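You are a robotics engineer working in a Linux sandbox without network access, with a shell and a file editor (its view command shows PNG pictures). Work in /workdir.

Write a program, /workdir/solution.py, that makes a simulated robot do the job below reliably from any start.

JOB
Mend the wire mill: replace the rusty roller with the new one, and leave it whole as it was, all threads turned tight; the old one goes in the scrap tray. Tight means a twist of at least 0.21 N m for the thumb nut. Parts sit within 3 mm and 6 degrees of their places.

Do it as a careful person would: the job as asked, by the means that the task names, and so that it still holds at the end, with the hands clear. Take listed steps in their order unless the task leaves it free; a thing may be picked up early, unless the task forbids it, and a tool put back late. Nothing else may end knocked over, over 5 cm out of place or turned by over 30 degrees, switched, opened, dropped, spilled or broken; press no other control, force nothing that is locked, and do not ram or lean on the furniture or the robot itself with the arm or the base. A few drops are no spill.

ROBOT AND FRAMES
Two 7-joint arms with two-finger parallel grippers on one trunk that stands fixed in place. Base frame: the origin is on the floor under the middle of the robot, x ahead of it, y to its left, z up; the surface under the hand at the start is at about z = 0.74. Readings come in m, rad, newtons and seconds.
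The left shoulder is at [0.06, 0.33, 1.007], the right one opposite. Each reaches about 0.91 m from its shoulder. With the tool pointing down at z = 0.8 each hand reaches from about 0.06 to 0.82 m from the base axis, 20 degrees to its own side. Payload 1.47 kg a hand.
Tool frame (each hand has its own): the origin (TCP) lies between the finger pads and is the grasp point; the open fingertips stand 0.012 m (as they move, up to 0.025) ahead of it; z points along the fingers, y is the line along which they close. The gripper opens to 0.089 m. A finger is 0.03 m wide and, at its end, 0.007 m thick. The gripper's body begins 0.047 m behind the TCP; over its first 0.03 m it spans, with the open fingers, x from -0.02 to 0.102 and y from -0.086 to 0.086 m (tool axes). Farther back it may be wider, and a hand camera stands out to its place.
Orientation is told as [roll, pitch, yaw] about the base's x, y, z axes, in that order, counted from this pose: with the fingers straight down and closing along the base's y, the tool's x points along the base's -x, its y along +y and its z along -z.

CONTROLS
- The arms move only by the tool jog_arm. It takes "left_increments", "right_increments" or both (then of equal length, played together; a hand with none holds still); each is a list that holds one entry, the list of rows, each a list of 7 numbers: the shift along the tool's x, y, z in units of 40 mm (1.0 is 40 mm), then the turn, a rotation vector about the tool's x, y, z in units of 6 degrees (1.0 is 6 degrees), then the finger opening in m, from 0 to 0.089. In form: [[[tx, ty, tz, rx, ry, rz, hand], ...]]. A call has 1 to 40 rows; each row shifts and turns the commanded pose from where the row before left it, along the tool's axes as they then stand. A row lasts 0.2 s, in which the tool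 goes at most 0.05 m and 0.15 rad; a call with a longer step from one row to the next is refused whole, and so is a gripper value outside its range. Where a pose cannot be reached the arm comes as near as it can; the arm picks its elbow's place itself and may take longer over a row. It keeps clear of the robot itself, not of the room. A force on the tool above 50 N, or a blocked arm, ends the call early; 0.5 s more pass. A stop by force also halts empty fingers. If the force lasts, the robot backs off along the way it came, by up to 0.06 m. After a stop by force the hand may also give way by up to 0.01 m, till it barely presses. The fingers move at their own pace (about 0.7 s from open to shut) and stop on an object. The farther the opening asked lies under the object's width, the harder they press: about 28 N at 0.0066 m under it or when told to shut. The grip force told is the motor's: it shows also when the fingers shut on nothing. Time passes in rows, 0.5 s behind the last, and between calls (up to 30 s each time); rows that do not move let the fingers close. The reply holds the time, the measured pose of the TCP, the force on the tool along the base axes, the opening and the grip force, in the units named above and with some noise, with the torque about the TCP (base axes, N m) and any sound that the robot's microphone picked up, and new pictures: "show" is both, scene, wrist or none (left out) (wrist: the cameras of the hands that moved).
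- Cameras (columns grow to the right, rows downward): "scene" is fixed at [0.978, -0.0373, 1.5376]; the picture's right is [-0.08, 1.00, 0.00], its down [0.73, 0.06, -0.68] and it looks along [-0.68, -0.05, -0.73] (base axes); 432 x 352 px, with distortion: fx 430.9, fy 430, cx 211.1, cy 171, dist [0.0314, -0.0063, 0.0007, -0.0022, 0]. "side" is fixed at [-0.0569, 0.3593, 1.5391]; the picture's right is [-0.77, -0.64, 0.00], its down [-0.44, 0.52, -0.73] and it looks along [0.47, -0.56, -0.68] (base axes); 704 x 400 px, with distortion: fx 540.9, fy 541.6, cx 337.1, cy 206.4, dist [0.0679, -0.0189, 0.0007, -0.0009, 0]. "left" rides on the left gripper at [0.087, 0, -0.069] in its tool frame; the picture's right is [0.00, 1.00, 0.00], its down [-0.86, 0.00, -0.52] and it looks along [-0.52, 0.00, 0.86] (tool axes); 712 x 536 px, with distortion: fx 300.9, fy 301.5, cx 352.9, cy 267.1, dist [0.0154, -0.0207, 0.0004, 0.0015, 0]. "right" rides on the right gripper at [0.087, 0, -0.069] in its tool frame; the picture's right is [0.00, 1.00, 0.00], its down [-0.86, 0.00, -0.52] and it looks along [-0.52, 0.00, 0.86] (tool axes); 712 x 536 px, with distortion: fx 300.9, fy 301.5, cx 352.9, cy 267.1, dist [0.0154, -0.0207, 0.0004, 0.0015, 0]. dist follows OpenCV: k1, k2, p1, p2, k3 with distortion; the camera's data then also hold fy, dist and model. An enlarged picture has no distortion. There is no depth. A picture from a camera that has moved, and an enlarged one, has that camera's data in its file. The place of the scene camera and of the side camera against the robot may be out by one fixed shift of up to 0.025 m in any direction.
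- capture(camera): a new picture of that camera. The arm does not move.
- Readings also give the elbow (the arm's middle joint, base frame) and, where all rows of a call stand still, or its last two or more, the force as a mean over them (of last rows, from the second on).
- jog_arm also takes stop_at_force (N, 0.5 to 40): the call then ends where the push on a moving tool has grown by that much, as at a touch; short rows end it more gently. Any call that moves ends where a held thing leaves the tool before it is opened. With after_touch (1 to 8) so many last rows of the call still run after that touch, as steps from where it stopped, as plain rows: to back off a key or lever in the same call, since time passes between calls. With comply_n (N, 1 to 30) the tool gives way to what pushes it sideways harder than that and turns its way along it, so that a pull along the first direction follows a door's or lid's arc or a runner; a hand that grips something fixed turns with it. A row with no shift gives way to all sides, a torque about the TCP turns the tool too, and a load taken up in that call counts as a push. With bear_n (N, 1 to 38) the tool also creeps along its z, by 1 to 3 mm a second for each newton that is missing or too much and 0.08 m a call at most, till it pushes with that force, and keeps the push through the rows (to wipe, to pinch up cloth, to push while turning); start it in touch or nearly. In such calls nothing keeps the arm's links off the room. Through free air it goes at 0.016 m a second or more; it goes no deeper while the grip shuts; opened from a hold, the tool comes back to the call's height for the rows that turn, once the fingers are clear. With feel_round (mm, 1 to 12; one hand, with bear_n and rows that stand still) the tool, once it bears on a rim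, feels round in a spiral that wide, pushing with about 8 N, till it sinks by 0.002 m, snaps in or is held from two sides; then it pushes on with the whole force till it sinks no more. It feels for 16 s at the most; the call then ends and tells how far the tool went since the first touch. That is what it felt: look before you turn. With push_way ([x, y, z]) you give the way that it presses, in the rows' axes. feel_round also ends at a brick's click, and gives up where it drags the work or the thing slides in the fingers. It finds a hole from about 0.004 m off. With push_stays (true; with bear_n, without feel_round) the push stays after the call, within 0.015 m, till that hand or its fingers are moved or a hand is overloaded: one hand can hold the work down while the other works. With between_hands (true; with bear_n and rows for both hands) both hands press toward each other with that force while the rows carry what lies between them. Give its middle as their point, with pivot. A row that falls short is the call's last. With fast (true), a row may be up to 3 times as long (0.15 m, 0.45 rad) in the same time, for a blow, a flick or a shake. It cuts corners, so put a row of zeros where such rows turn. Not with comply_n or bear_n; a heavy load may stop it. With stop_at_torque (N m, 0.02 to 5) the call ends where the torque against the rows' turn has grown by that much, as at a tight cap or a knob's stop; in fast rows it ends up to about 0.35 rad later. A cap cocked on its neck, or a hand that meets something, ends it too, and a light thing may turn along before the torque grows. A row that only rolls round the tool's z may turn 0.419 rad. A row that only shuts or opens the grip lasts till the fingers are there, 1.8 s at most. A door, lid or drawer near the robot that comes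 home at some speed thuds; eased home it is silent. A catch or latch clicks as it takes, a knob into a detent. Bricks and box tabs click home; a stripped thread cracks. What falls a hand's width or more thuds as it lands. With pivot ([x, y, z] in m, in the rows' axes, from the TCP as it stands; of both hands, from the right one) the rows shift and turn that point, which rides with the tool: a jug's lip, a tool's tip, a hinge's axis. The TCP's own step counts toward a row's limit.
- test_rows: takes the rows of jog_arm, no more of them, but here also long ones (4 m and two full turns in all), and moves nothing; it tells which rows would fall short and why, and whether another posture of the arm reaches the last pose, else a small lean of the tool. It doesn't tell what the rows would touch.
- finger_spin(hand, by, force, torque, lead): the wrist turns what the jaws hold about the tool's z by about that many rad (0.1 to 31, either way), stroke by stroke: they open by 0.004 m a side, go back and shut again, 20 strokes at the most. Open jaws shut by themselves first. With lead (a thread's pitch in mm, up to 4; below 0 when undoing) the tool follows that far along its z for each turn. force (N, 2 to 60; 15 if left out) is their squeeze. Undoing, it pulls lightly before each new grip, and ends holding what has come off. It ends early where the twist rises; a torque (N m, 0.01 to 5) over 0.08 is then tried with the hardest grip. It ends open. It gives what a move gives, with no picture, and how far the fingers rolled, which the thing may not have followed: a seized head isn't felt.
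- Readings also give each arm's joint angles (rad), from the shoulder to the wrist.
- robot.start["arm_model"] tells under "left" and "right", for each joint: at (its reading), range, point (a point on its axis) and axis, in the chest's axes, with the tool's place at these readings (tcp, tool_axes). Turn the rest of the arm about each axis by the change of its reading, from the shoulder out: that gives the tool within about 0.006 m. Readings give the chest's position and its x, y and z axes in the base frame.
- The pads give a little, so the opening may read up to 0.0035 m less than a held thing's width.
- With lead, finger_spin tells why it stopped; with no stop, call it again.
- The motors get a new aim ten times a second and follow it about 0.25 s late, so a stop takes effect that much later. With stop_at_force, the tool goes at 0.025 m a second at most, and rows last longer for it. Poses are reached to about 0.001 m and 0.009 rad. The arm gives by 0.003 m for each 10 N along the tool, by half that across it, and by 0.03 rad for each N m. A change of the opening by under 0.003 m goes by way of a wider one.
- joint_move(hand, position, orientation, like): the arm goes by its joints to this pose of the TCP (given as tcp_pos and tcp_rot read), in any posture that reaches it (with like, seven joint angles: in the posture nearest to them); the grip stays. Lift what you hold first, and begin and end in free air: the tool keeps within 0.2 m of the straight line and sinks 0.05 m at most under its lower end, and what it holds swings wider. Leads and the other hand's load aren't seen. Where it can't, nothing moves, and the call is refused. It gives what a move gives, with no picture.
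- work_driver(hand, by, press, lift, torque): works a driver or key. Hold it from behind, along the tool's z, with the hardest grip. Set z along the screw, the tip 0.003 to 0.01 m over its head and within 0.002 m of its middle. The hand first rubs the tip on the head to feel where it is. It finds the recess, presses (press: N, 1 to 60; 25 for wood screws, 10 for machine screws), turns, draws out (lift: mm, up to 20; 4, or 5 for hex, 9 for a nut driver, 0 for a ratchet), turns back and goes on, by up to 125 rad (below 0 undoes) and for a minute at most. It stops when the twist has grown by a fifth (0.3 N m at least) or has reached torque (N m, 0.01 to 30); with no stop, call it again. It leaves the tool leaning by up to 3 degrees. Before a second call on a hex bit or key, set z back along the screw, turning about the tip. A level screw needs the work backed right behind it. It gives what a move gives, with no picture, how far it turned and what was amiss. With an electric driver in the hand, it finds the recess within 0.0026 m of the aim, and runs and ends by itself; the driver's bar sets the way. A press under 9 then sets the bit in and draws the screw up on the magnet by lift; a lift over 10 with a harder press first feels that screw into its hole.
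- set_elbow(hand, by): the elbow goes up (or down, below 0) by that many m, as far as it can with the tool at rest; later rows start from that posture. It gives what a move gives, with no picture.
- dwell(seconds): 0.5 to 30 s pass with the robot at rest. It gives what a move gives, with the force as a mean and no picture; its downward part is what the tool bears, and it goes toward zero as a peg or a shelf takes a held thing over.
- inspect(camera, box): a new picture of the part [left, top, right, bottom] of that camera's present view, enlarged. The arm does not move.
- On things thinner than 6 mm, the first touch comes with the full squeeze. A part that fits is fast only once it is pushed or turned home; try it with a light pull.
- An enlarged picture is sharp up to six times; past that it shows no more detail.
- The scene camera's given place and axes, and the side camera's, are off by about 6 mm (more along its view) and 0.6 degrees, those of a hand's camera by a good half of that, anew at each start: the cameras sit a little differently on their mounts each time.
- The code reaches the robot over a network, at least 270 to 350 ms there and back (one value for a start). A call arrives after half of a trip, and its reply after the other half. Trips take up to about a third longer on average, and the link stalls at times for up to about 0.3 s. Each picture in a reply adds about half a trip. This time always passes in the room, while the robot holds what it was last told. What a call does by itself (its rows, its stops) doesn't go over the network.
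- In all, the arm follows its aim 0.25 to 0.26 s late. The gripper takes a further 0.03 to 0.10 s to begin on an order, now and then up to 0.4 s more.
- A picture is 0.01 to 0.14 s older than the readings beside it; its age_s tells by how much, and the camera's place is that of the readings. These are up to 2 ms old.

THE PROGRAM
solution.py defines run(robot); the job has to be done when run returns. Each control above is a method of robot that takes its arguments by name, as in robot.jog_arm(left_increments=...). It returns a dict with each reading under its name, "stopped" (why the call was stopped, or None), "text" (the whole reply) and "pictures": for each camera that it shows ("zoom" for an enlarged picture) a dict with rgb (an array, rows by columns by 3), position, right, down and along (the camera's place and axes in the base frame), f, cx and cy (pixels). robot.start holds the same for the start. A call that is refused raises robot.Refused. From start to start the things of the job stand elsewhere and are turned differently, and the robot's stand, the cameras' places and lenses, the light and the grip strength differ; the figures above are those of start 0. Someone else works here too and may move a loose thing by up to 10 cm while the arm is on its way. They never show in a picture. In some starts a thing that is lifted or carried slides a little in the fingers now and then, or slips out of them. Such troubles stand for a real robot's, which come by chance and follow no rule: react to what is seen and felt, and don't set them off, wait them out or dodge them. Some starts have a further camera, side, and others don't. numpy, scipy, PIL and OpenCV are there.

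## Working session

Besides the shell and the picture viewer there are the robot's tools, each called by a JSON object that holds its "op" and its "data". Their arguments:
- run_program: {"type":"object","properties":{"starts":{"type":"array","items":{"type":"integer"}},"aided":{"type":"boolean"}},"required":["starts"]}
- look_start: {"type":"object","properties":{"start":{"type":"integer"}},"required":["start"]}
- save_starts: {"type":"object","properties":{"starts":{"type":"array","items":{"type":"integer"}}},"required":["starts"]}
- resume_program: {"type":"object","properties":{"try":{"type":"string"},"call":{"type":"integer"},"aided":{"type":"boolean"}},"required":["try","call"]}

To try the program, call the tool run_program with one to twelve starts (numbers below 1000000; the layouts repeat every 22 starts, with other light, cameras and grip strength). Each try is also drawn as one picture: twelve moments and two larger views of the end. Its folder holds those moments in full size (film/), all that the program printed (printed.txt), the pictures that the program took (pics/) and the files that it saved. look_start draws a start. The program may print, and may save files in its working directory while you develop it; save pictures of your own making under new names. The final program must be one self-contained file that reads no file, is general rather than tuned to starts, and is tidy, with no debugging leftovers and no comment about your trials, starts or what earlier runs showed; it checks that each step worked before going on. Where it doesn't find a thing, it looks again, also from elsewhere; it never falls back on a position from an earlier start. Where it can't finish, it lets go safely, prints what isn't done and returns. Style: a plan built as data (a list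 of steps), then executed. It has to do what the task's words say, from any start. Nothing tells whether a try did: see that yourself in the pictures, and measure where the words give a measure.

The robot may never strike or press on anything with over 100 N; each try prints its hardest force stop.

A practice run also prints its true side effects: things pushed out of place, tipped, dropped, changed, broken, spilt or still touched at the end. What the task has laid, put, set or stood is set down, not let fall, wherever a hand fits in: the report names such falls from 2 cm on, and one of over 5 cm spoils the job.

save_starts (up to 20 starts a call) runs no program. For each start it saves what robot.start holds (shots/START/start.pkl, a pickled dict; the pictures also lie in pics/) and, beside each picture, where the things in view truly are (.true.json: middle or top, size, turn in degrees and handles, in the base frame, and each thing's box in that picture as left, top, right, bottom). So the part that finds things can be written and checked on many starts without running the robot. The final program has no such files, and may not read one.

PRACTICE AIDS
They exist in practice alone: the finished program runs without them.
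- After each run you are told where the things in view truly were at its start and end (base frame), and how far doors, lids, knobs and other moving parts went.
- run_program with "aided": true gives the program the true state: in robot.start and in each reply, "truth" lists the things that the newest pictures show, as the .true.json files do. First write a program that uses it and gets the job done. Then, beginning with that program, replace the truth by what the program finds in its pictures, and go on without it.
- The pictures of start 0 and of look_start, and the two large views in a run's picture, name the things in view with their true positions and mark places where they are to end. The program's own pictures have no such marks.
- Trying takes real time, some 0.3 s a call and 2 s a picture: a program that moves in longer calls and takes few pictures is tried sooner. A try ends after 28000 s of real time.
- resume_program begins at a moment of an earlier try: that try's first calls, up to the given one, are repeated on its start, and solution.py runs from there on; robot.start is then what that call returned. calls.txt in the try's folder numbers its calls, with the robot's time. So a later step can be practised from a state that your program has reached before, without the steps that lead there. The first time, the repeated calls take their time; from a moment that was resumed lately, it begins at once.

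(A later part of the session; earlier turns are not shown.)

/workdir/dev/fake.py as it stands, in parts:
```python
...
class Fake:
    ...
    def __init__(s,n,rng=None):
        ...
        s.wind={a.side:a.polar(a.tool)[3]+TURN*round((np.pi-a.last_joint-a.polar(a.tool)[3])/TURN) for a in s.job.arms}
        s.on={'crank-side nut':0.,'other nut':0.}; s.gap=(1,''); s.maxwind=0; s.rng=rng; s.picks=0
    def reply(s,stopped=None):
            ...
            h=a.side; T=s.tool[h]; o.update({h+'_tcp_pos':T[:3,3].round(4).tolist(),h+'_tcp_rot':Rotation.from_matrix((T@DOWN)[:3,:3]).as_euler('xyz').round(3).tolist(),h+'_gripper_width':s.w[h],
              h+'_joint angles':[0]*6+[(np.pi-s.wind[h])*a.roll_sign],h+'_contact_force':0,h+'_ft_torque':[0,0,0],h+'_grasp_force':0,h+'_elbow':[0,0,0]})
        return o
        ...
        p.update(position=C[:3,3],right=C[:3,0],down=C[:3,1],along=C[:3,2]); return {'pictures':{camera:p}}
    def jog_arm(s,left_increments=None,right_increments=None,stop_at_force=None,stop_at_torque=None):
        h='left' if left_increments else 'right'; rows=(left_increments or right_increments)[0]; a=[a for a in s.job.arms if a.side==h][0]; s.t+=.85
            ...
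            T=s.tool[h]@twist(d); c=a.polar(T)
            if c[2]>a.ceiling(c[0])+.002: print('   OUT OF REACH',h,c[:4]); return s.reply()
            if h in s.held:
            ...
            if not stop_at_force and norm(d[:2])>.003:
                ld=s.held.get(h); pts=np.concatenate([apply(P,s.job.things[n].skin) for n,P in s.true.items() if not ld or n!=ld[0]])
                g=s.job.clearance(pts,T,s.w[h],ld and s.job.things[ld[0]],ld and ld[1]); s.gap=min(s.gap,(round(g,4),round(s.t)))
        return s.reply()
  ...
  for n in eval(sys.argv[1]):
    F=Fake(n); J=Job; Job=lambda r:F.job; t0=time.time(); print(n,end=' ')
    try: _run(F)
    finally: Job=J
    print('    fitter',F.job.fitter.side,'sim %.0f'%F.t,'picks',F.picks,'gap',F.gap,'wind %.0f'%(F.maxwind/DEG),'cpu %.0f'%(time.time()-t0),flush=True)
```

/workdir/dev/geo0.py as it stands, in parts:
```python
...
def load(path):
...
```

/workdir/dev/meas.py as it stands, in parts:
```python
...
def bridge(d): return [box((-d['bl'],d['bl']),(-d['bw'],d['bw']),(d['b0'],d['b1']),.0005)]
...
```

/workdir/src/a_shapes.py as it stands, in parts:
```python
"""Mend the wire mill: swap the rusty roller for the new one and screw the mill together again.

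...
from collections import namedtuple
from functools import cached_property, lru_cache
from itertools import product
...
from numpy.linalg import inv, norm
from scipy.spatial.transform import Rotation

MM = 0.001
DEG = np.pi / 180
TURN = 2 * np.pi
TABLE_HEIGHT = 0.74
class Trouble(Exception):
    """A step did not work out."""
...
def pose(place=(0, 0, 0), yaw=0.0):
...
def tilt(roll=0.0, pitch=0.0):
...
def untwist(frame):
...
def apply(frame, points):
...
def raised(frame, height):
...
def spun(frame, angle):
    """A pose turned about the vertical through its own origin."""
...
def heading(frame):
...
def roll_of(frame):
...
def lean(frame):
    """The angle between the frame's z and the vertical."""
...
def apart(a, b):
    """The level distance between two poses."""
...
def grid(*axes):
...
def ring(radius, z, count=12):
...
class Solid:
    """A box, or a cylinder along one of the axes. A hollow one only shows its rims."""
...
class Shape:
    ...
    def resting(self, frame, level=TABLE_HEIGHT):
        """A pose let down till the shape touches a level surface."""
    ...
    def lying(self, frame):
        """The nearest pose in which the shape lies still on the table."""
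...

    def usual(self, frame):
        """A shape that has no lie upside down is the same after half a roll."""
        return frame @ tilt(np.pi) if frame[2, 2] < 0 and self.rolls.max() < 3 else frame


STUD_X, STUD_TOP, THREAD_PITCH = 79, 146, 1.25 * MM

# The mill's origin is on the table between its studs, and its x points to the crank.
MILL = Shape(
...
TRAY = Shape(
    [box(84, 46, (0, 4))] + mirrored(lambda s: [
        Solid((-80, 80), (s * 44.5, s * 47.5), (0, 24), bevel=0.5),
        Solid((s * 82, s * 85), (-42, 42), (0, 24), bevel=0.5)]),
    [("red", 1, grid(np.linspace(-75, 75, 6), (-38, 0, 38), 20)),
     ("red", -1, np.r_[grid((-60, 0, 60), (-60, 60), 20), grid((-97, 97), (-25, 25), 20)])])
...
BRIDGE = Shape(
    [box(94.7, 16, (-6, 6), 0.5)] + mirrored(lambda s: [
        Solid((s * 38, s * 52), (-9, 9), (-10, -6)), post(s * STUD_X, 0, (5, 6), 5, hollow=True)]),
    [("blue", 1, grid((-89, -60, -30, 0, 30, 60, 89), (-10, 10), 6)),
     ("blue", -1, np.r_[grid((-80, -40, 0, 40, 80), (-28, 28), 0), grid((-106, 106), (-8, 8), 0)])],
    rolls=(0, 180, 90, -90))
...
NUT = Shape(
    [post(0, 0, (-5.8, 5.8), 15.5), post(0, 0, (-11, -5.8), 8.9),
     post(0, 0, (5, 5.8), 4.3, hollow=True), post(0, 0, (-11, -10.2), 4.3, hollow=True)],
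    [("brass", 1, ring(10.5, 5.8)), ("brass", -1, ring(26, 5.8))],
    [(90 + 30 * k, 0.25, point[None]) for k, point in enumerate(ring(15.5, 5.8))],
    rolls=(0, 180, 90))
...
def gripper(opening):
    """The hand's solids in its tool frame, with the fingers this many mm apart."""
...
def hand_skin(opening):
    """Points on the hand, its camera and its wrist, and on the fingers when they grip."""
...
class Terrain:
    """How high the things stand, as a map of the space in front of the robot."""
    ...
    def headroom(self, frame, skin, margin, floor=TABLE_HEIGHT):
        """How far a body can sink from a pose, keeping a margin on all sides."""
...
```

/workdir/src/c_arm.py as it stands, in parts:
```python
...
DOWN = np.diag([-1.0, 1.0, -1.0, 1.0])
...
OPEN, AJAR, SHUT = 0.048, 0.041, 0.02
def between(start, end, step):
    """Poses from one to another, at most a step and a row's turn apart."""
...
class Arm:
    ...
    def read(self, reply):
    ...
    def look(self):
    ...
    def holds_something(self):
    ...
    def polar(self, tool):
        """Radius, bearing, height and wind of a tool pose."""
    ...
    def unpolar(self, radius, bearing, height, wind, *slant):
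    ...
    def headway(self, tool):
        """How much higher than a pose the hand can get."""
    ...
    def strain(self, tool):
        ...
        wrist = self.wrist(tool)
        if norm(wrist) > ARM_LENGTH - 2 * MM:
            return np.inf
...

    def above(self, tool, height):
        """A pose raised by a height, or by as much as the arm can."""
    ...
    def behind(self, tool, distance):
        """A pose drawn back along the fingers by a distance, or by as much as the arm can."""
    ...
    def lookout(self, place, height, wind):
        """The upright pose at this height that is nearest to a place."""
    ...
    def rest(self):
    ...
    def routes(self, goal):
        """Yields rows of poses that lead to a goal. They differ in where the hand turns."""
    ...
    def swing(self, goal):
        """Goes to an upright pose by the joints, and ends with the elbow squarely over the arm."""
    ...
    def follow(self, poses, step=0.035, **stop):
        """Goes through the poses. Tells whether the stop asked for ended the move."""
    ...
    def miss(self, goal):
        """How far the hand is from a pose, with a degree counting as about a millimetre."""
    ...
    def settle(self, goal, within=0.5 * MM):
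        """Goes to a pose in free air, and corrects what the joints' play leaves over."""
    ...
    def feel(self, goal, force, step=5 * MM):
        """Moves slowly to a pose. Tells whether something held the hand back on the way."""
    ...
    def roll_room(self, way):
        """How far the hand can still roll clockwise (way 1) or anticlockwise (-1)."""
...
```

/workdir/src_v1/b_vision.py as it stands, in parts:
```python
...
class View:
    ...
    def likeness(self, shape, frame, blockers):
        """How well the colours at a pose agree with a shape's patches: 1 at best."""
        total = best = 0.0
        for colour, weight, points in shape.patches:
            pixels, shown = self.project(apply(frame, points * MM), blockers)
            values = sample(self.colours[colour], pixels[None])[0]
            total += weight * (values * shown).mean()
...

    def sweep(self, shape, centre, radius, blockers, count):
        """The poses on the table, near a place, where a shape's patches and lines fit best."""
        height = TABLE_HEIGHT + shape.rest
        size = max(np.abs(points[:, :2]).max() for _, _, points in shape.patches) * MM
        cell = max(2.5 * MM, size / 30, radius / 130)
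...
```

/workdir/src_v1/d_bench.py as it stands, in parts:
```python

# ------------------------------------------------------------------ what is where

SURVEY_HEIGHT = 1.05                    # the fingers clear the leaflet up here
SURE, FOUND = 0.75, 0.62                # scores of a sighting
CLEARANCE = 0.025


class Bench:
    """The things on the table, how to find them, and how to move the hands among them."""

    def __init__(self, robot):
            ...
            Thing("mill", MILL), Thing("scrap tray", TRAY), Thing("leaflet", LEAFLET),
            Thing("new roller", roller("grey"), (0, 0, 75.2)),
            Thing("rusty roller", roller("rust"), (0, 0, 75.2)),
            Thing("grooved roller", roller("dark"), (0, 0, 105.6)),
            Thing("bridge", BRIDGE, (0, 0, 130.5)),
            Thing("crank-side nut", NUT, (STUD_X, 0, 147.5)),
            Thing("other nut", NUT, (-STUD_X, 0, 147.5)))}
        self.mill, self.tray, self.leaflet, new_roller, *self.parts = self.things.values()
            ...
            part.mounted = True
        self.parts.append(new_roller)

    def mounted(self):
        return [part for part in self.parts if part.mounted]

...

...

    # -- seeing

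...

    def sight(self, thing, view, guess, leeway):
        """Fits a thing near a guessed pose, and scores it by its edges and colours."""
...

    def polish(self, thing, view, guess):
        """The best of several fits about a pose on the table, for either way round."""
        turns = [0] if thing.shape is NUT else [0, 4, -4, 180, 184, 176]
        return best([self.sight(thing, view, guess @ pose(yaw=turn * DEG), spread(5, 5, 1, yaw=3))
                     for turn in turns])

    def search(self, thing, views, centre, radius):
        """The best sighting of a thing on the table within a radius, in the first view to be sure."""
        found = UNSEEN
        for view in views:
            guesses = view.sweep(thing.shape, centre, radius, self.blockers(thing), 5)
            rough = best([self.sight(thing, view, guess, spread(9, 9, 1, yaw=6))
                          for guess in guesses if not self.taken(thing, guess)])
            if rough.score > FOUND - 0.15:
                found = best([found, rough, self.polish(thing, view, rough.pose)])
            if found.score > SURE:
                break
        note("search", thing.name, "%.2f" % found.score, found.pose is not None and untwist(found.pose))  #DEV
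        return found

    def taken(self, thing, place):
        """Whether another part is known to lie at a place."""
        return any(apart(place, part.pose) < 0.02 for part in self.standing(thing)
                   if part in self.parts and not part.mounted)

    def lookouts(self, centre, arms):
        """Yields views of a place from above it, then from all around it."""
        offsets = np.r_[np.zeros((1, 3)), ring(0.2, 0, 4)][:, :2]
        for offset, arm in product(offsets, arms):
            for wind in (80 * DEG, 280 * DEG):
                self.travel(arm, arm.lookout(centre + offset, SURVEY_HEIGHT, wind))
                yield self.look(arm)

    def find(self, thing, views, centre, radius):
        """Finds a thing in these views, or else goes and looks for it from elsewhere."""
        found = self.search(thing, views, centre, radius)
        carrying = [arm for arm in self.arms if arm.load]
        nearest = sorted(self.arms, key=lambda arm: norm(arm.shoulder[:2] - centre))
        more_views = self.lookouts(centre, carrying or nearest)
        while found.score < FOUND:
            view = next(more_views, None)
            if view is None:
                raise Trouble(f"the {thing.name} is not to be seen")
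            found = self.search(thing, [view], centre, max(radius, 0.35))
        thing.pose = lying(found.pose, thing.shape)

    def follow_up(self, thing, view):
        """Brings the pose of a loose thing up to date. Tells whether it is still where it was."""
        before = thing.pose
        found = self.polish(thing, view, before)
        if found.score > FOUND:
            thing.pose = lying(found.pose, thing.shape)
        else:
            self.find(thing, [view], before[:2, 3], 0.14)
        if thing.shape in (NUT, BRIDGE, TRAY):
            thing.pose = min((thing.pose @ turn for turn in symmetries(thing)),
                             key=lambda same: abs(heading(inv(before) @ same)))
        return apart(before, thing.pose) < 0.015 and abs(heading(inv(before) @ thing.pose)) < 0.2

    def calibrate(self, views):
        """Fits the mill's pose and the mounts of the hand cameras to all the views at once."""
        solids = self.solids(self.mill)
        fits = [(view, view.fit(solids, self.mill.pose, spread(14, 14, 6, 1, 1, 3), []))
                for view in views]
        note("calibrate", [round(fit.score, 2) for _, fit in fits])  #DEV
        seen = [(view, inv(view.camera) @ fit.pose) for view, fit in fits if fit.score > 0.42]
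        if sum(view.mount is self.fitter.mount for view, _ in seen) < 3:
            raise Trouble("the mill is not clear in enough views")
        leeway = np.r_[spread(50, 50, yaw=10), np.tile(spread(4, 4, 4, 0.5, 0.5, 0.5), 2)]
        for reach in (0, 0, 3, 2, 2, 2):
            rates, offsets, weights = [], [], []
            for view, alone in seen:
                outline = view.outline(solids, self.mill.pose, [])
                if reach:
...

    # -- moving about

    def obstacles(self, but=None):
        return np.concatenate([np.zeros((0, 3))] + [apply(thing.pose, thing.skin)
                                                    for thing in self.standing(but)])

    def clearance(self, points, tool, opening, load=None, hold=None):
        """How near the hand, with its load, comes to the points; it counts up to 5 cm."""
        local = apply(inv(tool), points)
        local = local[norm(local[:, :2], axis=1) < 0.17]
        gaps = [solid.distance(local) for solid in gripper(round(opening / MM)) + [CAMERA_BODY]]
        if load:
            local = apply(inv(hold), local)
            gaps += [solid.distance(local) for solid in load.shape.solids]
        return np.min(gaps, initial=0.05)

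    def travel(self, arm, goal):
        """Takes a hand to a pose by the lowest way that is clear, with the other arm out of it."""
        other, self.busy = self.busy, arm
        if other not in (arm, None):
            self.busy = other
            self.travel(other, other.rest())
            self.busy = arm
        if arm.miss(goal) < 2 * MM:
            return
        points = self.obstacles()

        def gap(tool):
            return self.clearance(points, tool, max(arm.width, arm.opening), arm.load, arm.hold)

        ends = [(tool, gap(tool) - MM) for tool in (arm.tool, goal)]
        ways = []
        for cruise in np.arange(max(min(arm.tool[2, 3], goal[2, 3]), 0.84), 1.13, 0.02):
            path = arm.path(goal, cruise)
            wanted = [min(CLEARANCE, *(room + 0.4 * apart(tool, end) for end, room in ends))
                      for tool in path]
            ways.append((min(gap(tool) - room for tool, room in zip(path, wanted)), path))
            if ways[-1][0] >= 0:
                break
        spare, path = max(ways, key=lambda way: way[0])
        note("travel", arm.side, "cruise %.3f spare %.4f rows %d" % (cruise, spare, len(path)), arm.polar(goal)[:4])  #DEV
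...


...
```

```bash
cd /workdir && python3 - <<'EOF'
p='src/a_shapes.py'; s=open(p).read()
a=s.index("\n    def usual("); b=s.index("\n\nSTUD_X, STUD_TOP")
s=s[:a]+s[b:]
open(p,'w').write(s)
p='src/c_arm.py'; s=open(p).read()
s=s.replace("ARM_LENGTH - 2 * MM","ARM_LENGTH - MM"); open(p,'w').write(s)
p='src/b_vision.py'; s=open(p).read()
def rep(a,b):
    global s
    assert s.count(a)==1,(a,s.count(a)); s=s.replace(a,b)
rep('''    def sweep(self, shape, centre, radius, blockers, count):
        """The poses on the table, near a place, where a shape's patches and lines fit best."""
        height = TABLE_HEIGHT + shape.rest
''','''    def sweep(self, shape, centre, radius, blockers, count, floor=TABLE_HEIGHT):
        """The poses on a level, near a place, where a shape's patches and lines fit best."""
        height = floor + shape.rest
''')
rep('''        total = best = 0.0
        for colour''','''        total = best = 0.0
        if lean(frame) > 50 * DEG:
            frame = pose(frame[:3, 3], heading(frame))
        for colour''')
s+='''

def level_spread(frame, *level):
    """A spread along and about the base's axes, told in the axes of a pose."""
    return (spread(*level).reshape(2, 3) @ np.abs(spun(frame, -heading(frame))[:3, :3])).ravel()


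def best(sightings):
    return max(sightings, key=lambda sighting: sighting.score, default=UNSEEN)
'''
open(p,'w').write(s)

old=open('src_v1/d_bench.py').read()
def part(a,b): return old[old.index(a):old.index(b)]
new='''

# ------------------------------------------------------------------ what is where

SURVEY_HEIGHT = 1.05                    # the fingers clear the leaflet up here
SURE, FOUND = 0.75, 0.62                # scores of a sighting
THREAD_LENGTH = 8 * MM                  # a nut rises so far till it is off its stud


'''+part("class Bench:","    # -- seeing").replace('''        self.parts.append(new_roller)
''','''        self.parts.append(new_roller)
        self.terrains = {}
        self.mistaken = []              # where a fallen part seemed to be, but was not
''')+'''    def terrain(self, but=None):
        things = self.standing(but)
        key = b"".join(thing.pose.tobytes() for thing in things)
        if key not in self.terrains:
            self.terrains = dict([*self.terrains.items()][-2:] + [(key, Terrain(things))])
        return self.terrains[key]

'''+part("    # -- seeing","    def polish")+'''    def polish(self, thing, view, guess):
        """The best of several fits about a pose, for either way round."""
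        if thing.fell_at is not None:
            return self.polish_fallen(thing, view, guess)
        turns = [0] if thing.shape is NUT else [0, 4, -4, 180, 184, 176]
        return best([self.sight(thing, view, spun(guess, turn * DEG), spread(5, 5, 1, yaw=3))
                     for turn in turns])

    def polish_fallen(self, part, view, guess):
        """The best of several fits about a pose, for any way up and on whatever is under it."""
        shape, terrain = part.shape, self.terrain(part)
        level = apply(guess, shape.skin)[:, 2].min()
        level = min(np.unique(terrain.heights(apply(guess, shape.skin), 6 * MM)),
                    key=lambda height: abs(height - level))
        fits = []
        for roll in shape.rolls:
            on_rim = shape is NUT and roll == np.pi / 2
            for turn in range(0, 360, 45 if on_rim else 360 if shape in (NUT, BRIDGE) else 180):
                lie = shape.resting(pose(guess[:3, 3], heading(guess) + turn * DEG) @ tilt(roll), level)
                play = 10 * (abs(roll) == 80 * DEG), 0, 25 if on_rim else 4 * (shape is not NUT)
                fits.append(self.sight(part, view, lie, level_spread(lie, 7, 7, 1, *play)))
        flat = free = best(fits)
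        for start in [guess] + [fit.pose for fit in sorted(fits, key=lambda fit: -fit.score)[:2]]:
            for scale in (1, 0.4):
                if start is not None:
                    leeway = spread(8, 8, 8, 18, 18, 6 * (shape is not NUT)) * scale
                    found = self.sight(part, view, start, leeway)
                    free, start = best([free, found]), found.pose
        note("  fallen", part.name, "flat %.2f free %.2f" % (flat.score, free.score), np.round([f.score for f in fits], 2), *[describe(f.pose) for f in (flat, free)])  #DEV
        return free if free.score > flat.score + 0.05 else flat

    def guesses(self, thing, view, centre, radius):
        """Poses that are worth a closer look."""
        blockers = self.blockers(thing)
        found = view.sweep(thing.shape, centre, radius, blockers, 5)
        if thing.fell_at is not None:
            for level in (0.014, 0.06, 0.12):
                found += view.sweep(thing.shape, self.mill.pose[:2, 3], 0.11, blockers, 2,
                                    TABLE_HEIGHT + level)
            found += [raised(self.seat(thing), height) for height in np.arange(0, 0.06, 0.01)]
        taken = [part.pose for part in self.standing(thing) if part.seat is not None] + self.mistaken
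        return [guess for guess in found
                if all(norm(guess[:3, 3] - place[:3, 3]) > 0.014 for place in taken)]

    def search(self, thing, views, centre, radius):
        """The best sighting of a thing within a radius, in the first view to be sure of it."""
        found, fallen = UNSEEN, thing.fell_at is not None
        for view in views:
            guesses = self.guesses(thing, view, centre, radius)
            fits = [self.sight(thing, view, guess, spread(9, 9, 1 + 4 * fallen, yaw=6))
                    for guess in guesses]
            for rough in sorted(fits, key=lambda fit: -fit.score)[:3 if fallen else 1]:
                if rough.score > (0.2 if fallen else FOUND - 0.15):
                    found = best([found, self.polish(thing, view, rough.pose)] + [rough] * (not fallen))
            if found.score > SURE:
                break
        note("search", thing.name, "%.2f" % found.score, describe(found.pose))  #DEV
        return found

'''+part("    def lookouts","    def find(")+'''    def find(self, thing, views, centre, radius):
        """Finds a thing in these views, or else goes and looks for it from elsewhere."""
        thing.pose, found = None, self.search(thing, views, centre, radius)
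        carrying = [arm for arm in self.arms if arm.load]
        nearest = sorted(self.arms, key=lambda arm: norm(arm.shoulder[:2] - centre))
        for count, view in enumerate(self.lookouts(centre, carrying or nearest) if found.score < FOUND else ()):
            found = best([found, self.search(thing, [view], centre, max(radius, 0.35))])
            if found.score > (FOUND if count else SURE):
                break
        if found.score < FOUND:
            raise Trouble(f"the {thing.name} is not to be seen")
        self.believe(thing, found.pose)

    def believe(self, thing, place):
        """Notes where a thing was seen. A fallen part may have dropped back into its seat."""
        if thing.fell_at is None:
            thing.pose = thing.shape.lying(place)
            return
        thing.pose, seat = place, self.seat(thing)
        height = place[2, 3] - seat[2, 3]
        if (apart(place, seat) < 3 * MM and lean(place) < 6 * DEG
                and abs(height) < 3 * MM + THREAD_LENGTH * (thing.shape is NUT)):
            thing.pose, thing.mounted, thing.height, thing.fell_at = seat, True, height, None

    def follow_up(self, thing, view):
        """Brings the pose of a loose thing up to date. Tells whether it is still where it was."""
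        before = thing.pose
        found = self.polish(thing, view, before)
        if found.score > FOUND:
            self.believe(thing, found.pose)
        else:
            self.mistaken += [before] * (thing.fell_at is not None)
            self.find(thing, [view], before[:2, 3], 0.14)
        if thing.mounted:
            return False
        thing.pose = min((thing.pose @ turn for turn in symmetries(thing)),
                         key=lambda same: norm(untwist(inv(before) @ same)[3:]))
        change = untwist(inv(before) @ thing.pose)
        slight = 0.2 if thing.fell_at is None else 0.1
        return norm(change[:3]) < 0.06 * slight and norm(change[3:]) < slight + 0.1 * (thing.shape is NUT)

'''+part("    def calibrate","    # -- moving about")+'''    # -- moving about

    def travel(self, arm, goal):
        """Takes a hand to a pose by a low way that is clear, with the other arm out of it."""
        if self.busy not in (arm, None):
            self.travel(self.busy, self.busy.rest())
        self.busy = arm
        if arm.miss(goal) < 2 * MM:
            return
        self.square_up(arm)
        plans = [self.clear_way(arm, route, goal) for route in arm.routes(goal)]
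        cost, lack, path = min(plans, key=lambda plan: plan[0])
        note("travel", arm.side, "lack %.4f rows %d top %.3f" % (lack, len(path), max(p[2, 3] for p in path)), np.round([p[0] for p in plans]), arm.polar(goal))  #DEV
        if lack > 4 * MM:
            raise Trouble(f"there is no clear way for the {arm.side} hand")
        arm.follow(path)
        self.square_up(arm)

    def clear_way(self, arm, route, goal):
        """Lifts a route over the things. Returns its cost, the room it lacks, and its poses."""
        terrain, skin = self.terrain(), arm.skin()
        heights = np.array([tool[2, 3] for tool in route])
        lifts = [0.015 - terrain.headroom(tool, skin, 0.022, TABLE_HEIGHT + 0.022) for tool in route]
        wanted = maximum_filter1d(heights + lifts, 3)
        wanted = np.maximum(wanted, heights[[0, -1]].min() if arm.load else heights)
        path = [raised(tool, min(height - tool[2, 3], arm.headway(tool)))
                for tool, height in zip(route, wanted)]
        lack = max([0] + [4 * MM - terrain.headroom(tool, skin, 6 * MM)
                          for tool, height in zip(path, wanted) if tool[2, 3] < height - MM])
        cost = sum(1 + 10 * (tool[2, 3] - TABLE_HEIGHT) + 500 * (height - tool[2, 3])
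                   for tool, height in zip(path, wanted))
        return cost + 1e5 * lack, lack, path + [goal]

    def square_up(self, arm):
        """Undoes the elbow's drift to one side, if the empty hand has room to sway."""
        if (abs(arm.joints[2]) > 0.5 and not arm.load and arm.tool[2, 2] < -0.99
                and self.terrain().headroom(arm.tool, arm.skin(), 0.02) > 0.018):
            arm.swing(arm.tool)


def symmetries(thing):
    """The turns that leave a thing as it was."""
    count = 12 if thing.shape is NUT else 2 if thing.shape in (BRIDGE, TRAY) else 1
    return [pose(yaw=k * TURN / count) for k in range(count)]
'''
open('src/d_bench.py','w').write(new)
p='src/a_shapes.py'; s=open(p).read()
s=s.replace("from scipy.spatial.transform","from scipy.ndimage import maximum_filter1d\nfrom scipy.spatial.transform"); open(p,'w').write(s)
EOF
cat > src/e_job.py <<'EOF'


# ------------------------------------------------------------------ taking and leaving parts

FINGER_TIP = 24.6 * MM                  # ahead of the tool, when the fingers grip a part
GRIP_HEIGHT = 16.5 * MM                 # of the tool over a part's origin
HOVER = 0.075
LEVEL = 8 * DEG                         # a part that leans less is the right way up
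WORK_AREA = np.array([0.32, 0.245])     # along and across the mill, from its middle
SLANTS = [tilt(*angles * DEG) for angles in grid((0, -15, 15, -30, 30), (0, -20, 20, 40))]

# The slants of the hand as it takes a part and as it leaves it again, turned over.
NUT_TUMBLES = [(tilt(pitch=55 * DEG), tilt(pitch=-32 * DEG))]
ROLLER_TUMBLES = [(tilt(-side * 20 * DEG), tilt(side * 45 * DEG)) for side in (-1, 1)]

# A way to take a part: the grip is the tool's pose in the part's frame.
Way = namedtuple("Way", "cost arm grip opening tumbled")


class Handling(Bench):
    """Picking parts up wherever they lie, and putting them down on the table."""

    def grips(self, part, place, arms, slants):
        """Yields the ways to put the fingers on both sides of a part, with the hand at a slant."""
        terrain, nut = self.terrain(part), part.shape is NUT
        if nut:
            turns, shifts = np.arange(90, 450, 30 if abs(place[2, 2]) > 0.85 else 180), [0]
        else:
            turns, shifts = [0, 180], [0] if part.mounted else [0, -12, 12, -20, 20]
        spare = FINGER_TIP - GRIP_HEIGHT - (0.5 if nut else 3) * MM
        for arm, turn, shift, slant in product(arms, turns, shifts, slants):
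            middle = pose(apply(place, (shift * MM, 0, 0)), heading(place) + turn * DEG)
            tool = middle @ slant @ pose((0, 0, GRIP_HEIGHT)) @ DOWN
            strain = arm.strain(tool)
            if strain > 1:
                continue
            for crowding, (margin, opening) in enumerate(
                    [(12, OPEN), (7, OPEN), (6, AJAR), (2, AJAR), (2, 0.037)]):
                lift = max(0, *(MM - terrain.headroom(tool @ pose((0, 0, -back)), hand_skin(opening),
                                                      margin * MM) for back in (0, 0.02, 0.05)))
                if lift * slant[2, 2] < spare:
                    cost = (strain + 0.06 * abs(shift) + 0.5 * crowding + 100 * lift
                            + 3 * lean(slant) + (arm is not self.busy))
                    yield Way(cost, arm, inv(place) @ raised(tool, lift), opening, None)
                    break

    def direct_ways(self, part, place, goals, arms):
        """The ways to take a part that is the right way up and bring it to one of the goals."""
        found, terrain = [], self.terrain(part)
        for way in self.grips(part, place, arms, SLANTS[:1]):
            arm, costs = way.arm, [] if goals else [0]
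            for tool in (goal @ way.grip for goal in goals):
                if arm.strain(tool) <= 1 and terrain.headroom(tool, hand_skin(AJAR), 4 * MM) > -MM:
                    turn = abs(arm.polar(tool)[3] - arm.polar(place @ way.grip)[3])
                    costs.append(arm.strain(tool) + 0.2 * turn)
            if costs:
                found.append(way._replace(cost=way.cost + min(costs)))
        return found

    def tumbles(self, part, place):
        """The ways to turn a part on the spot, so that it comes nearer to the right way up."""
        found, terrain = [], self.terrain(part)
        for before, after in NUT_TUMBLES if part.shape is NUT else ROLLER_TUMBLES:
            for way in self.grips(part, place, self.arms, [before]):
                yaw = heading(place @ way.grip @ DOWN)
                tumbled = pose(yaw=yaw) @ after @ inv(before) @ pose(yaw=-yaw) @ place
                tumbled[:3, 3] = place[:3, 3]
                tumbled = part.shape.resting(tumbled)
                tool = tumbled @ way.grip
                strain = max(way.arm.strain(pose) for pose in (tool, place @ way.grip))
                if (lean(tumbled) < lean(place) - 50 * DEG and strain < 0.85
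                        and terrain.headroom(tumbled, part.shape.skin, 0.02) > -MM
                        and terrain.headroom(tool, hand_skin(AJAR), 0.01) > -6 * MM):
                    found.append(way._replace(cost=way.cost + strain, tumbled=tumbled))
        return found

    def fetch(self, part, goals=(), arms=None):
        """Gets a part into a hand that can bring it to a goal.

        If need be, the part is first laid somewhere else, or turned the right way up.
        """
        def useful_ways(place):
            if lean(place) < LEVEL:
                return self.direct_ways(part, place, goals, arms or self.arms)
            return self.tumbles(part, place)

        for _ in range(14):
            takers = [self.fitter] if part.mounted else self.arms
            useful = [way for way in useful_ways(part.pose) if way.arm in takers]
            ways = useful or list(self.grips(part, part.pose, takers, SLANTS))
            if not ways:
                raise Trouble(f"no hand can get at the {part.name}")
            _, arm, grip, opening, tumbled = min(ways, key=lambda way: way.cost)
            note("way", part.name, arm.side, bool(useful), len(ways), "cost %.2f" % _, untwist(grip @ DOWN) / np.repeat([MM, DEG], 3), opening, describe(tumbled))  #DEV
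            was_mounted = part.mounted
            if not self.approach(arm, part, grip, opening):
                if part.mounted != was_mounted:
                    raise Trouble(f"the {part.name} is back in its seat")
                continue
            self.pick(arm, part, part.pose @ grip)
            if tumbled is not None:
                self.tumble(arm, tumbled)
            elif useful:
                return arm
            else:
                self.park(arm, useful_ways)
        raise Trouble(f"the {part.name} is not to be caught")

    def approach(self, arm, part, grip, opening):
        """Holds the open hand before a part. Tells whether it is seen where it was believed."""
        self.travel(arm, arm.behind(part.pose @ grip, 0.1 if part.mounted else HOVER))
        arm.grip(opening)
        if part.mounted:
            self.check_seat(part, self.look(arm))
            return True
        waiting = arm.tool
        return self.follow_up(part, self.look(arm)) and self.busy is arm and arm.miss(waiting) < 2 * MM

    def pick(self, arm, part, tool):
        arm.settle(arm.behind(tool, min(norm(arm.tool[:3, 3] - tool[:3, 3]), HOVER)), 1.5 * MM)
        if arm.feel(tool, 5):
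            arm.follow([arm.behind(arm.tool, 0.04)], 0.015)
            raise Trouble(f"the fingers met something on their way to the {part.name}")
        arm.settle(tool, 0.7 * MM)
        arm.grip(SHUT)
        if not arm.holds_something():
            raise Trouble(f"the fingers missed the {part.name}")
        arm.load, arm.hold = part, inv(arm.tool) @ part.pose
        arm.hold[1, 3] = 0
        part.mounted = False
        if not self.lift_out(arm):
            raise Trouble(f"the {part.name} is stuck")

    def depth(self, part, place):
        """How far a part must rise from a place till it is clear of all round it."""
        return 3 * MM - self.terrain(part).headroom(place, part.shape.skin, 4 * MM)

    def lift_out(self, arm):
        """Lifts the held part gently out of whatever it is in. Tells whether it came free."""
        start, depth = arm.tool, self.depth(arm.load, arm.tool @ arm.hold)
        for _ in range(3 * (depth > 5 * MM)):
            left = start[2, 3] + depth - arm.tool[2, 3]
            if not arm.feel(arm.above(arm.tool, left + 2 * MM), 16):
                break
        return arm.tool[2, 3] > start[2, 3] + depth - 6 * MM

    def check_hold(self, arm):
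        """Measures how the part lies in the hand. Returns the view, and whether it was clear."""
        view, part = self.look(arm), arm.load
        nut = part.shape is NUT
        close = spread(2, 2, 1.5, 2, 2) if nut else spread(3, 1, 2, 4, 3, 1.5)
        loose = spread(7, 7, 5, 12, 12) if nut else spread(12, 1, 8, 12, 14, 2)
        found = Sighting(0, arm.tool @ arm.hold)
        for leeway in (close, loose, close):
            sighting = self.sight(part, view, found.pose, leeway)
            if sighting.score > found.score + 0.02:
                found = sighting
        if found.score > FOUND:
            arm.hold = inv(arm.tool) @ found.pose
        note("hold", part.name, "%.2f" % found.score, untwist(arm.hold @ DOWN) / np.repeat([MM, DEG], 3))  #DEV
        return view, found.score > FOUND

    def lower(self, arm, goal):
        """Sets the held part down at a pose. Tells whether it met the surface there."""
        tool = goal @ inv(arm.hold)
        for height, step in ((10 * MM, 5 * MM), (-9 * MM, 2 * MM)):
            touched = arm.feel(raised(tool, height), 4, step)
            if touched:
                break
        note("lowered", touched, describe(arm.tool @ arm.hold), "%.1f" % ((arm.tool[2, 3] - tool[2, 3]) / MM))  #DEV
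        if touched and arm.tool[2, 3] - tool[2, 3] < 8 * MM:
            return True
        arm.follow([arm.above(arm.tool, 0.03)], 0.015)
        return False

    def let_go(self, arm):
        """Opens the fingers and draws the hand back."""
        if arm.load and not arm.load.mounted:
            arm.load.pose = arm.tool @ arm.hold
        if abs(arm.tool[2, 1]) > 0.2:
            arm.follow([raised(arm.tool, abs(arm.tool[2, 1]) * 4 * MM)])
        arm.load = arm.hold = None
        arm.grip(AJAR)
        arm.follow([arm.behind(arm.tool, height) for height in (0.01, 0.02, 0.03, HOVER)], 0.025)

    def tumble(self, arm, goal):
        """Turns the held part over just above the table, and sees how it has come to lie."""
        part, tool = arm.load, goal @ inv(arm.hold)
        arm.follow([raised(arm.tool, 0.025)] + [
            raised(part_pose, 0.025) @ inv(arm.hold) for part_pose in between(arm.tool @ arm.hold, goal, 0.02)])
        arm.settle(raised(tool, 0.02), 2 * MM)
        if not self.lower(arm, goal):
            raise Trouble(f"the {part.name} does not come down on the table")
        self.let_go(arm)
        part.fell_at = part.pose[:2, 3]
        self.follow_up(part, self.look(arm))

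    def free_spots(self, arm):
        """Yields poses on bare table where this hand can leave its part, the nearest first."""
        part, terrain, held = arm.load, self.terrain(), arm.tool @ arm.hold
        lie = part.shape.lying(held)
        lie = pose(-lie[:3, 3] * (1, 1, 0)) @ lie
        places = grid(*[np.arange(-limit, limit, 0.015) for limit in WORK_AREA], 0)
        centres = apply(self.mill.pose, places)
        other = next(other for other in self.arms if other is not arm)
        shared = norm(centres[:, :2] - other.shoulder[:2], axis=1) < 0.78
        outline = apply(lie, part.shape.skin[::len(part.shape.skin) // 30]) * (1, 1, 0)
        spots = []
        for turn in np.arange(-180, 180, 15) * DEG:
            points = (centres[:, None] + apply(pose(yaw=turn), outline)).reshape(-1, 3)
            edge = (np.abs(apply(inv(self.mill.pose), points)[:, :2]) - WORK_AREA).max(axis=1)
            edge, rough, *heights = [values.reshape(len(centres), -1) for values in (
                edge, self.roughness(points),
                *(terrain.heights(points, margin) for margin in (0.018, 0.03, 0.04)))]
            crowding = (np.max(heights, axis=2) > TABLE_HEIGHT + MM).sum(axis=0)
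            costs = (norm(centres[:, :2] - held[:2, 3], axis=1) + 0.04 * abs(turn) + 0.15 * shared
                     + 0.4 * rough.mean(axis=1) + 0.1 * crowding ** 2
                     + 2 * np.maximum(edge.max(axis=1) + 0.06, 0))
            spots += [(costs[k], *centres[k, :2], turn)
                      for k in np.flatnonzero((crowding < 3) & (edge.max(axis=1) < 0))]
        for _, x, y, turn in sorted(spots):
            spot = pose((x, y, 0), turn) @ lie
            tool = spot @ inv(arm.hold)
            if arm.strain(tool) < 0.88 and terrain.headroom(tool, hand_skin(OPEN), 0.012) > -7 * MM:
                yield spot

    def park(self, arm, suits=None):
        """Puts the held part down on a free spot, which also suits the caller."""
        part, tried = arm.load, []
        for _ in range(4):
            spot = next((spot for spot in self.free_spots(arm)
                         if all(apart(spot, other) > 0.06 for other in tried)
                         and (suits is None or suits(spot))), None)
            if spot is None:
                break
            note("spot", part.name, untwist(inv(self.mill.pose) @ spot))  #DEV
            self.travel(arm, arm.above(spot @ inv(arm.hold), 0.04))
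            self.check_hold(arm)
            arm.settle(arm.above(spot @ inv(arm.hold), 0.035), 3 * MM)
            if self.lower(arm, spot):
                self.let_go(arm)
                part.pose = part.shape.lying(part.pose)
                self.follow_up(part, self.look(arm))
                if lean(part.pose) < LEVEL:
                    part.fell_at = None
                return
            tried.append(spot)
        raise Trouble(f"there is no free spot for the {part.name}")

    def check_seat(self, part, view):
        """Makes sure by a view that a part sits in its seat; if not, it counts as fallen."""
        seat = self.seat(part)
        score, found = self.sight(part, view, seat, spread(3, 3, 3, 2, 2, 2))
        if score < 0.5 or norm(found[:3, 3] - seat[:3, 3]) > 3 * MM:
            self.lose(part, seat)
            raise Trouble(f"the {part.name} is not seen in its seat")

    @staticmethod
    def lose(part, place):
        part.pose, part.mounted, part.fell_at = None, False, place[:2, 3]

    def get_ready(self):
        """Puts down what a hand still holds, and looks for any part that has gone astray."""
        arm, self.mistaken = self.busy, []
        if arm and arm.load:
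            part, place = arm.load, arm.tool @ arm.hold
            if arm.holds_something() and self.lift_out(arm):
                self.park(arm)
            else:
                self.let_go(arm)
                self.lose(part, place)
        elif arm and arm.opening <= SHUT:
            self.let_go(arm)
        for part in self.parts:
            if part.pose is None and part.fell_at is not None:
                self.find(part, [], part.fell_at, 0.3)


# ------------------------------------------------------------------ the job's steps

SNUG, TIGHT = 0.15, (0.33, 0.3, 0.27)   # N m; the lower twists are for fingers that slip
NUDGES = np.r_[np.zeros((2, 3)), ring(1.2 * MM, 0, 6), ring(2.4 * MM, 0, 8)]


class Job(Handling):
    """The steps of the repair. Each starts from what is known, so it can be run again."""

    def survey(self):
        """Finds the mill, picks the arm that will work on it, then finds the other things."""
        mill = self.mill
        for arm in self.arms:
            arm.swing(arm.rest())
        self.find(mill, self.views, np.array([0.55, 0.0]), 0.6)
        for part in self.mounted():
            part.pose = self.seat(part)
        studs = [self.seat(part) for part in self.parts if part.shape is NUT]
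        self.fitter = min(self.arms, key=lambda arm: max(arm.polar(stud)[0] for stud in studs))
        arm, centre = self.fitter, mill.pose[:2, 3]
        for wind in np.array([60, 140, 220, 300]) * DEG:
            self.travel(arm, arm.lookout(centre, SURVEY_HEIGHT, wind))
            self.views.insert(0, self.look(arm))
        mill.pose = max((mill.pose, spun(mill.pose, np.pi)), key=lambda guess: sum(
            self.sight(mill, view, guess, spread(12, 12, 5, yaw=3)).score for view in self.views[:4]))
        self.calibrate(self.views)
        self.find_leaflet(self.views)
        for thing in (self.tray, self.things["new roller"]):
            self.find(thing, self.views, centre, 0.4)

    # -- out of the mill and into it

    def take_out(self, name):
        """Lifts a part out of the mill and lays it on the table."""
        part = self.things[name]
        if part.mounted or part.fell_at is not None:
            self.park(self.fetch(part))

    def scrap(self, name):
        """Lays a part in the scrap tray."""
        part = self.things[name]

        def places():
            return [raised(self.tray.pose, 4 * MM + part.shape.rest) @ turn
                    for turn in symmetries(self.tray)]

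        arm = self.fetch(part, places())
        for _ in range(4):
            place = min(places(), key=lambda place: arm.strain(place @ inv(arm.hold)))
            if arm.strain(place @ inv(arm.hold)) > 1.05:
                raise Trouble("the scrap tray is out of this hand's reach")
            self.travel(arm, arm.above(place @ inv(arm.hold), 0.05))
            view, _ = self.check_hold(arm)
            if not self.follow_up(self.tray, view):
                continue
            place = min(places(), key=lambda other: abs(heading(inv(place) @ other)))
            self.travel(arm, arm.above(place @ inv(arm.hold), 0.04))
            if self.lower(arm, place):
                self.let_go(arm)
                part.fell_at = None
                return self.check_scrapped(part, self.look(arm))
        raise Trouble(f"the {name} does not go into the scrap tray")

    def check_scrapped(self, part, view):
        found = self.sight(part, view, part.pose, spread(8, 8, 3, 5, 3, 6))
        tray = self.sight(self.tray, view, self.tray.pose, spread(6, 6, 1, yaw=4))
        if min(found.score, tray.score) < 0.5:
            self.lose(part, part.pose)
            raise Trouble(f"the {part.name} is not seen in the scrap tray")

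    def line_up(self, arm, nudge):
        """Holds a part just over its seat, off by a nudge. Returns the tool's pose at the seat."""
        part = arm.load
        _, seen = self.check_hold(arm)
        if not seen or lean(arm.hold @ DOWN) > 12 * DEG:
            raise Trouble(f"the {part.name} does not lie well in the hand")
        seat = self.seat(part) @ pose(nudge)
        if part.shape is NUT:
            seat = pose(seat[:3, 3], heading(arm.tool @ arm.hold))
        tool, depth = seat @ inv(arm.hold), self.depth(part, self.seat(part))
        arm.settle(arm.above(tool, depth + 4 * MM), 0.9 * MM)
        arm.settle(arm.above(tool, depth))
        return tool

    def slide_in(self, arm, tool):
        """Lowers the hand till something holds it. Tells whether the part is in its seat then."""
        entered = arm.tool[2, 3] - 9 * MM
        for _ in range(8):
            before = arm.tool[2, 3]
            force, aim = (5, entered - 2 * MM) if before > entered else (12, tool[2, 3] - 4 * MM)
            arm.feel(raised(arm.tool, aim - before), force, 2.5 * MM)
            if arm.tool[2, 3] < tool[2, 3] + 1.5 * MM or arm.tool[2, 3] > before - 0.7 * MM:
                break
        note("put in", untwist(inv(tool) @ arm.tool) / np.repeat([MM, DEG], 3))  #DEV
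        return arm.tool[2, 3] < tool[2, 3] + 2.5 * MM

    def put_in(self, name):
        """Lowers a roller or the bridge into its seat."""
        part = self.things[name]
        if part.mounted:
            return self.look_at_seat(part)
        seats = [self.seat(part) @ turn for turn in symmetries(part)]
        arm = self.fetch(part, seats, [self.fitter])
        if arm.strain(seats[0] @ inv(arm.hold)) > arm.strain(seats[-1] @ inv(arm.hold)):
            arm.hold = arm.hold @ pose(yaw=np.pi)
        self.travel(arm, arm.above(seats[0] @ inv(arm.hold), self.depth(part, seats[0]) + 0.012))
        for nudge in NUDGES:
            if self.slide_in(arm, self.line_up(arm, nudge)):
                part.mounted, part.pose, part.fell_at = True, seats[0], None
                self.let_go(arm)
                return self.look_at_seat(part)
            if not self.lift_out(arm):
                break
        raise Trouble(f"the {name} does not go into its seat")

    def look_at_seat(self, part):
        arm, wind = self.fitter, np.clip(self.fitter.polar(self.fitter.tool)[3], 1, TURN - 1)
        self.travel(arm, arm.lookout(part.pose[:2, 3], max(part.pose[2, 3] + 0.09, 0.93), wind))
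        self.check_seat(part, self.look(arm))

    # -- threads

    def on_nut(self, nut):
        """The tool's pose, at its present yaw, for a nut on its stud."""
        height = GRIP_HEIGHT + np.clip(nut.height, 0, THREAD_LENGTH)
        return pose(self.seat(nut)[:3, 3] + [0, 0, height], heading(self.fitter.tool @ DOWN)) @ DOWN

    def over_stud(self, nut, way, height):
        """The tool's pose over a nut's seat, wound back for a turn this way."""
        place = self.fitter.polar(raised(self.seat(nut), GRIP_HEIGHT))[:3]
        return self.fitter.above(self.fitter.unpolar(*place, np.pi + way * 110 * DEG), height)

    def go_to_nut(self, nut, way):
        """Brings the open fingers round a nut on its stud."""
        arm = self.fitter
        self.travel(arm, self.over_stud(nut, way, 0.045))
        arm.grip(OPEN)
        arm.settle(self.over_stud(nut, way, 0.025), 1.2 * MM)
        if arm.feel(self.on_nut(nut), 5):
            raise Trouble(f"the fingers met something on their way to the {nut.name}")

    def regrip(self, nut, way, room):
        """Takes a fresh grip on a nut, with room to turn it so far this way."""
        arm = self.fitter
        arm.roll(-way * min(arm.roll_room(-way), max(room - arm.roll_room(way), 0)), AJAR)
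        arm.settle(self.on_nut(nut), 0.9 * MM)
        arm.grip(SHUT)
        if not arm.holds_something():
            self.lose(nut, nut.pose)
            raise Trouble(f"the fingers missed the {nut.name}")

    def stroke(self, nut, way, longest=TURN, **stop):
        """Turns a nut as far as the wrist goes. Tells whether a stop ended the turn."""
        arm = self.fitter
        self.regrip(nut, way, longest)
        angle = way * min(arm.roll_room(way), longest)
        # A nut that comes off must not be pressed back, or it catches in its thread again.
        advance = angle / TURN * THREAD_PITCH - (way < 0) * 0.5 * MM
        turned, stopped = arm.roll(angle, SHUT, advance, **stop)
        nut.height -= turned / TURN * THREAD_PITCH
        note("stroke", nut.name, "turned %.2f height %.2f" % (turned, nut.height / MM), stopped)  #DEV
        return stopped

    def comes_off(self):
        """Pulls lightly at the nut in the hand."""
        arm = self.fitter
        start = arm.tool
        stopped = arm.follow([raised(start, 5.5 * MM)], 2 * MM, stop_at_force=5)
        return not stopped and arm.tool[2, 3] > start[2, 3] + 3 * MM

    def unscrew(self, name):
        """Turns a nut off its stud and lays it on the table."""
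        nut, arm = self.things[name], self.fitter
        if not nut.mounted:
            return self.take_out(name)
        self.go_to_nut(nut, -1)
        for _ in range(16):
            if nut.height > THREAD_LENGTH + 1.5 * MM:
                self.stroke(nut, 1, 2.5)
                nut.height = THREAD_LENGTH - 2 * MM
            self.stroke(nut, -1)
            hold = inv(arm.tool) @ raised(self.seat(nut), min(nut.height, THREAD_LENGTH))
            if nut.height > THREAD_LENGTH - 2.5 * MM and self.comes_off():
                nut.mounted, arm.load, arm.hold = False, nut, hold
                return self.park(arm)
        raise Trouble(f"the {name} does not come off")

    def start_thread(self, nut):
        """Sets a nut on its stud and turns it till the thread holds it."""
        arm = self.fetch(nut, [self.seat(nut) @ turn for turn in symmetries(nut)], [self.fitter])
        for nudge in NUDGES:
            self.travel(arm, self.over_stud(nut, 1, 0.028))
            tool = self.line_up(arm, nudge)
            if not arm.feel(raised(tool, THREAD_LENGTH - 5 * MM), 3, 1.5 * MM):
                continue
            note("on stud", untwist(inv(tool) @ arm.tool) / np.repeat([MM, DEG], 3))  #DEV
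            axis, angles = pose((arm.tool @ arm.hold)[:3, 3]), np.arange(1, 27) * 0.13
            arm.follow([axis @ pose((0, 0, -angle / TURN * THREAD_PITCH), -angle) @ inv(axis)
                        @ arm.tool for angle in angles])
            if not self.comes_off():
                nut.mounted, nut.pose, nut.fell_at = True, self.seat(nut), None
                nut.height = THREAD_LENGTH - angles[-1] / TURN * THREAD_PITCH
                arm.load = arm.hold = None
                return
        raise Trouble(f"the {nut.name} does not take to its thread")

    def screw_on(self, name):
        """Runs a nut down its stud till it bears on the bridge."""
        nut = self.things[name]
        if nut.mounted:
            self.go_to_nut(nut, 1)
        else:
            self.start_thread(nut)
        for _ in range(12):
            if self.stroke(nut, 1, stop_at_torque=SNUG) and nut.height < 1.5 * MM:
                break
        nut.height = 0
        self.let_go(self.fitter)
        self.look_at_seat(nut)

    def tighten(self, name):
        """Turns a nut that is down, bit by bit, till it bears well over the twist asked for."""
        nut, arm = self.things[name], self.fitter
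        if not nut.mounted or nut.height > 1.5 * MM:
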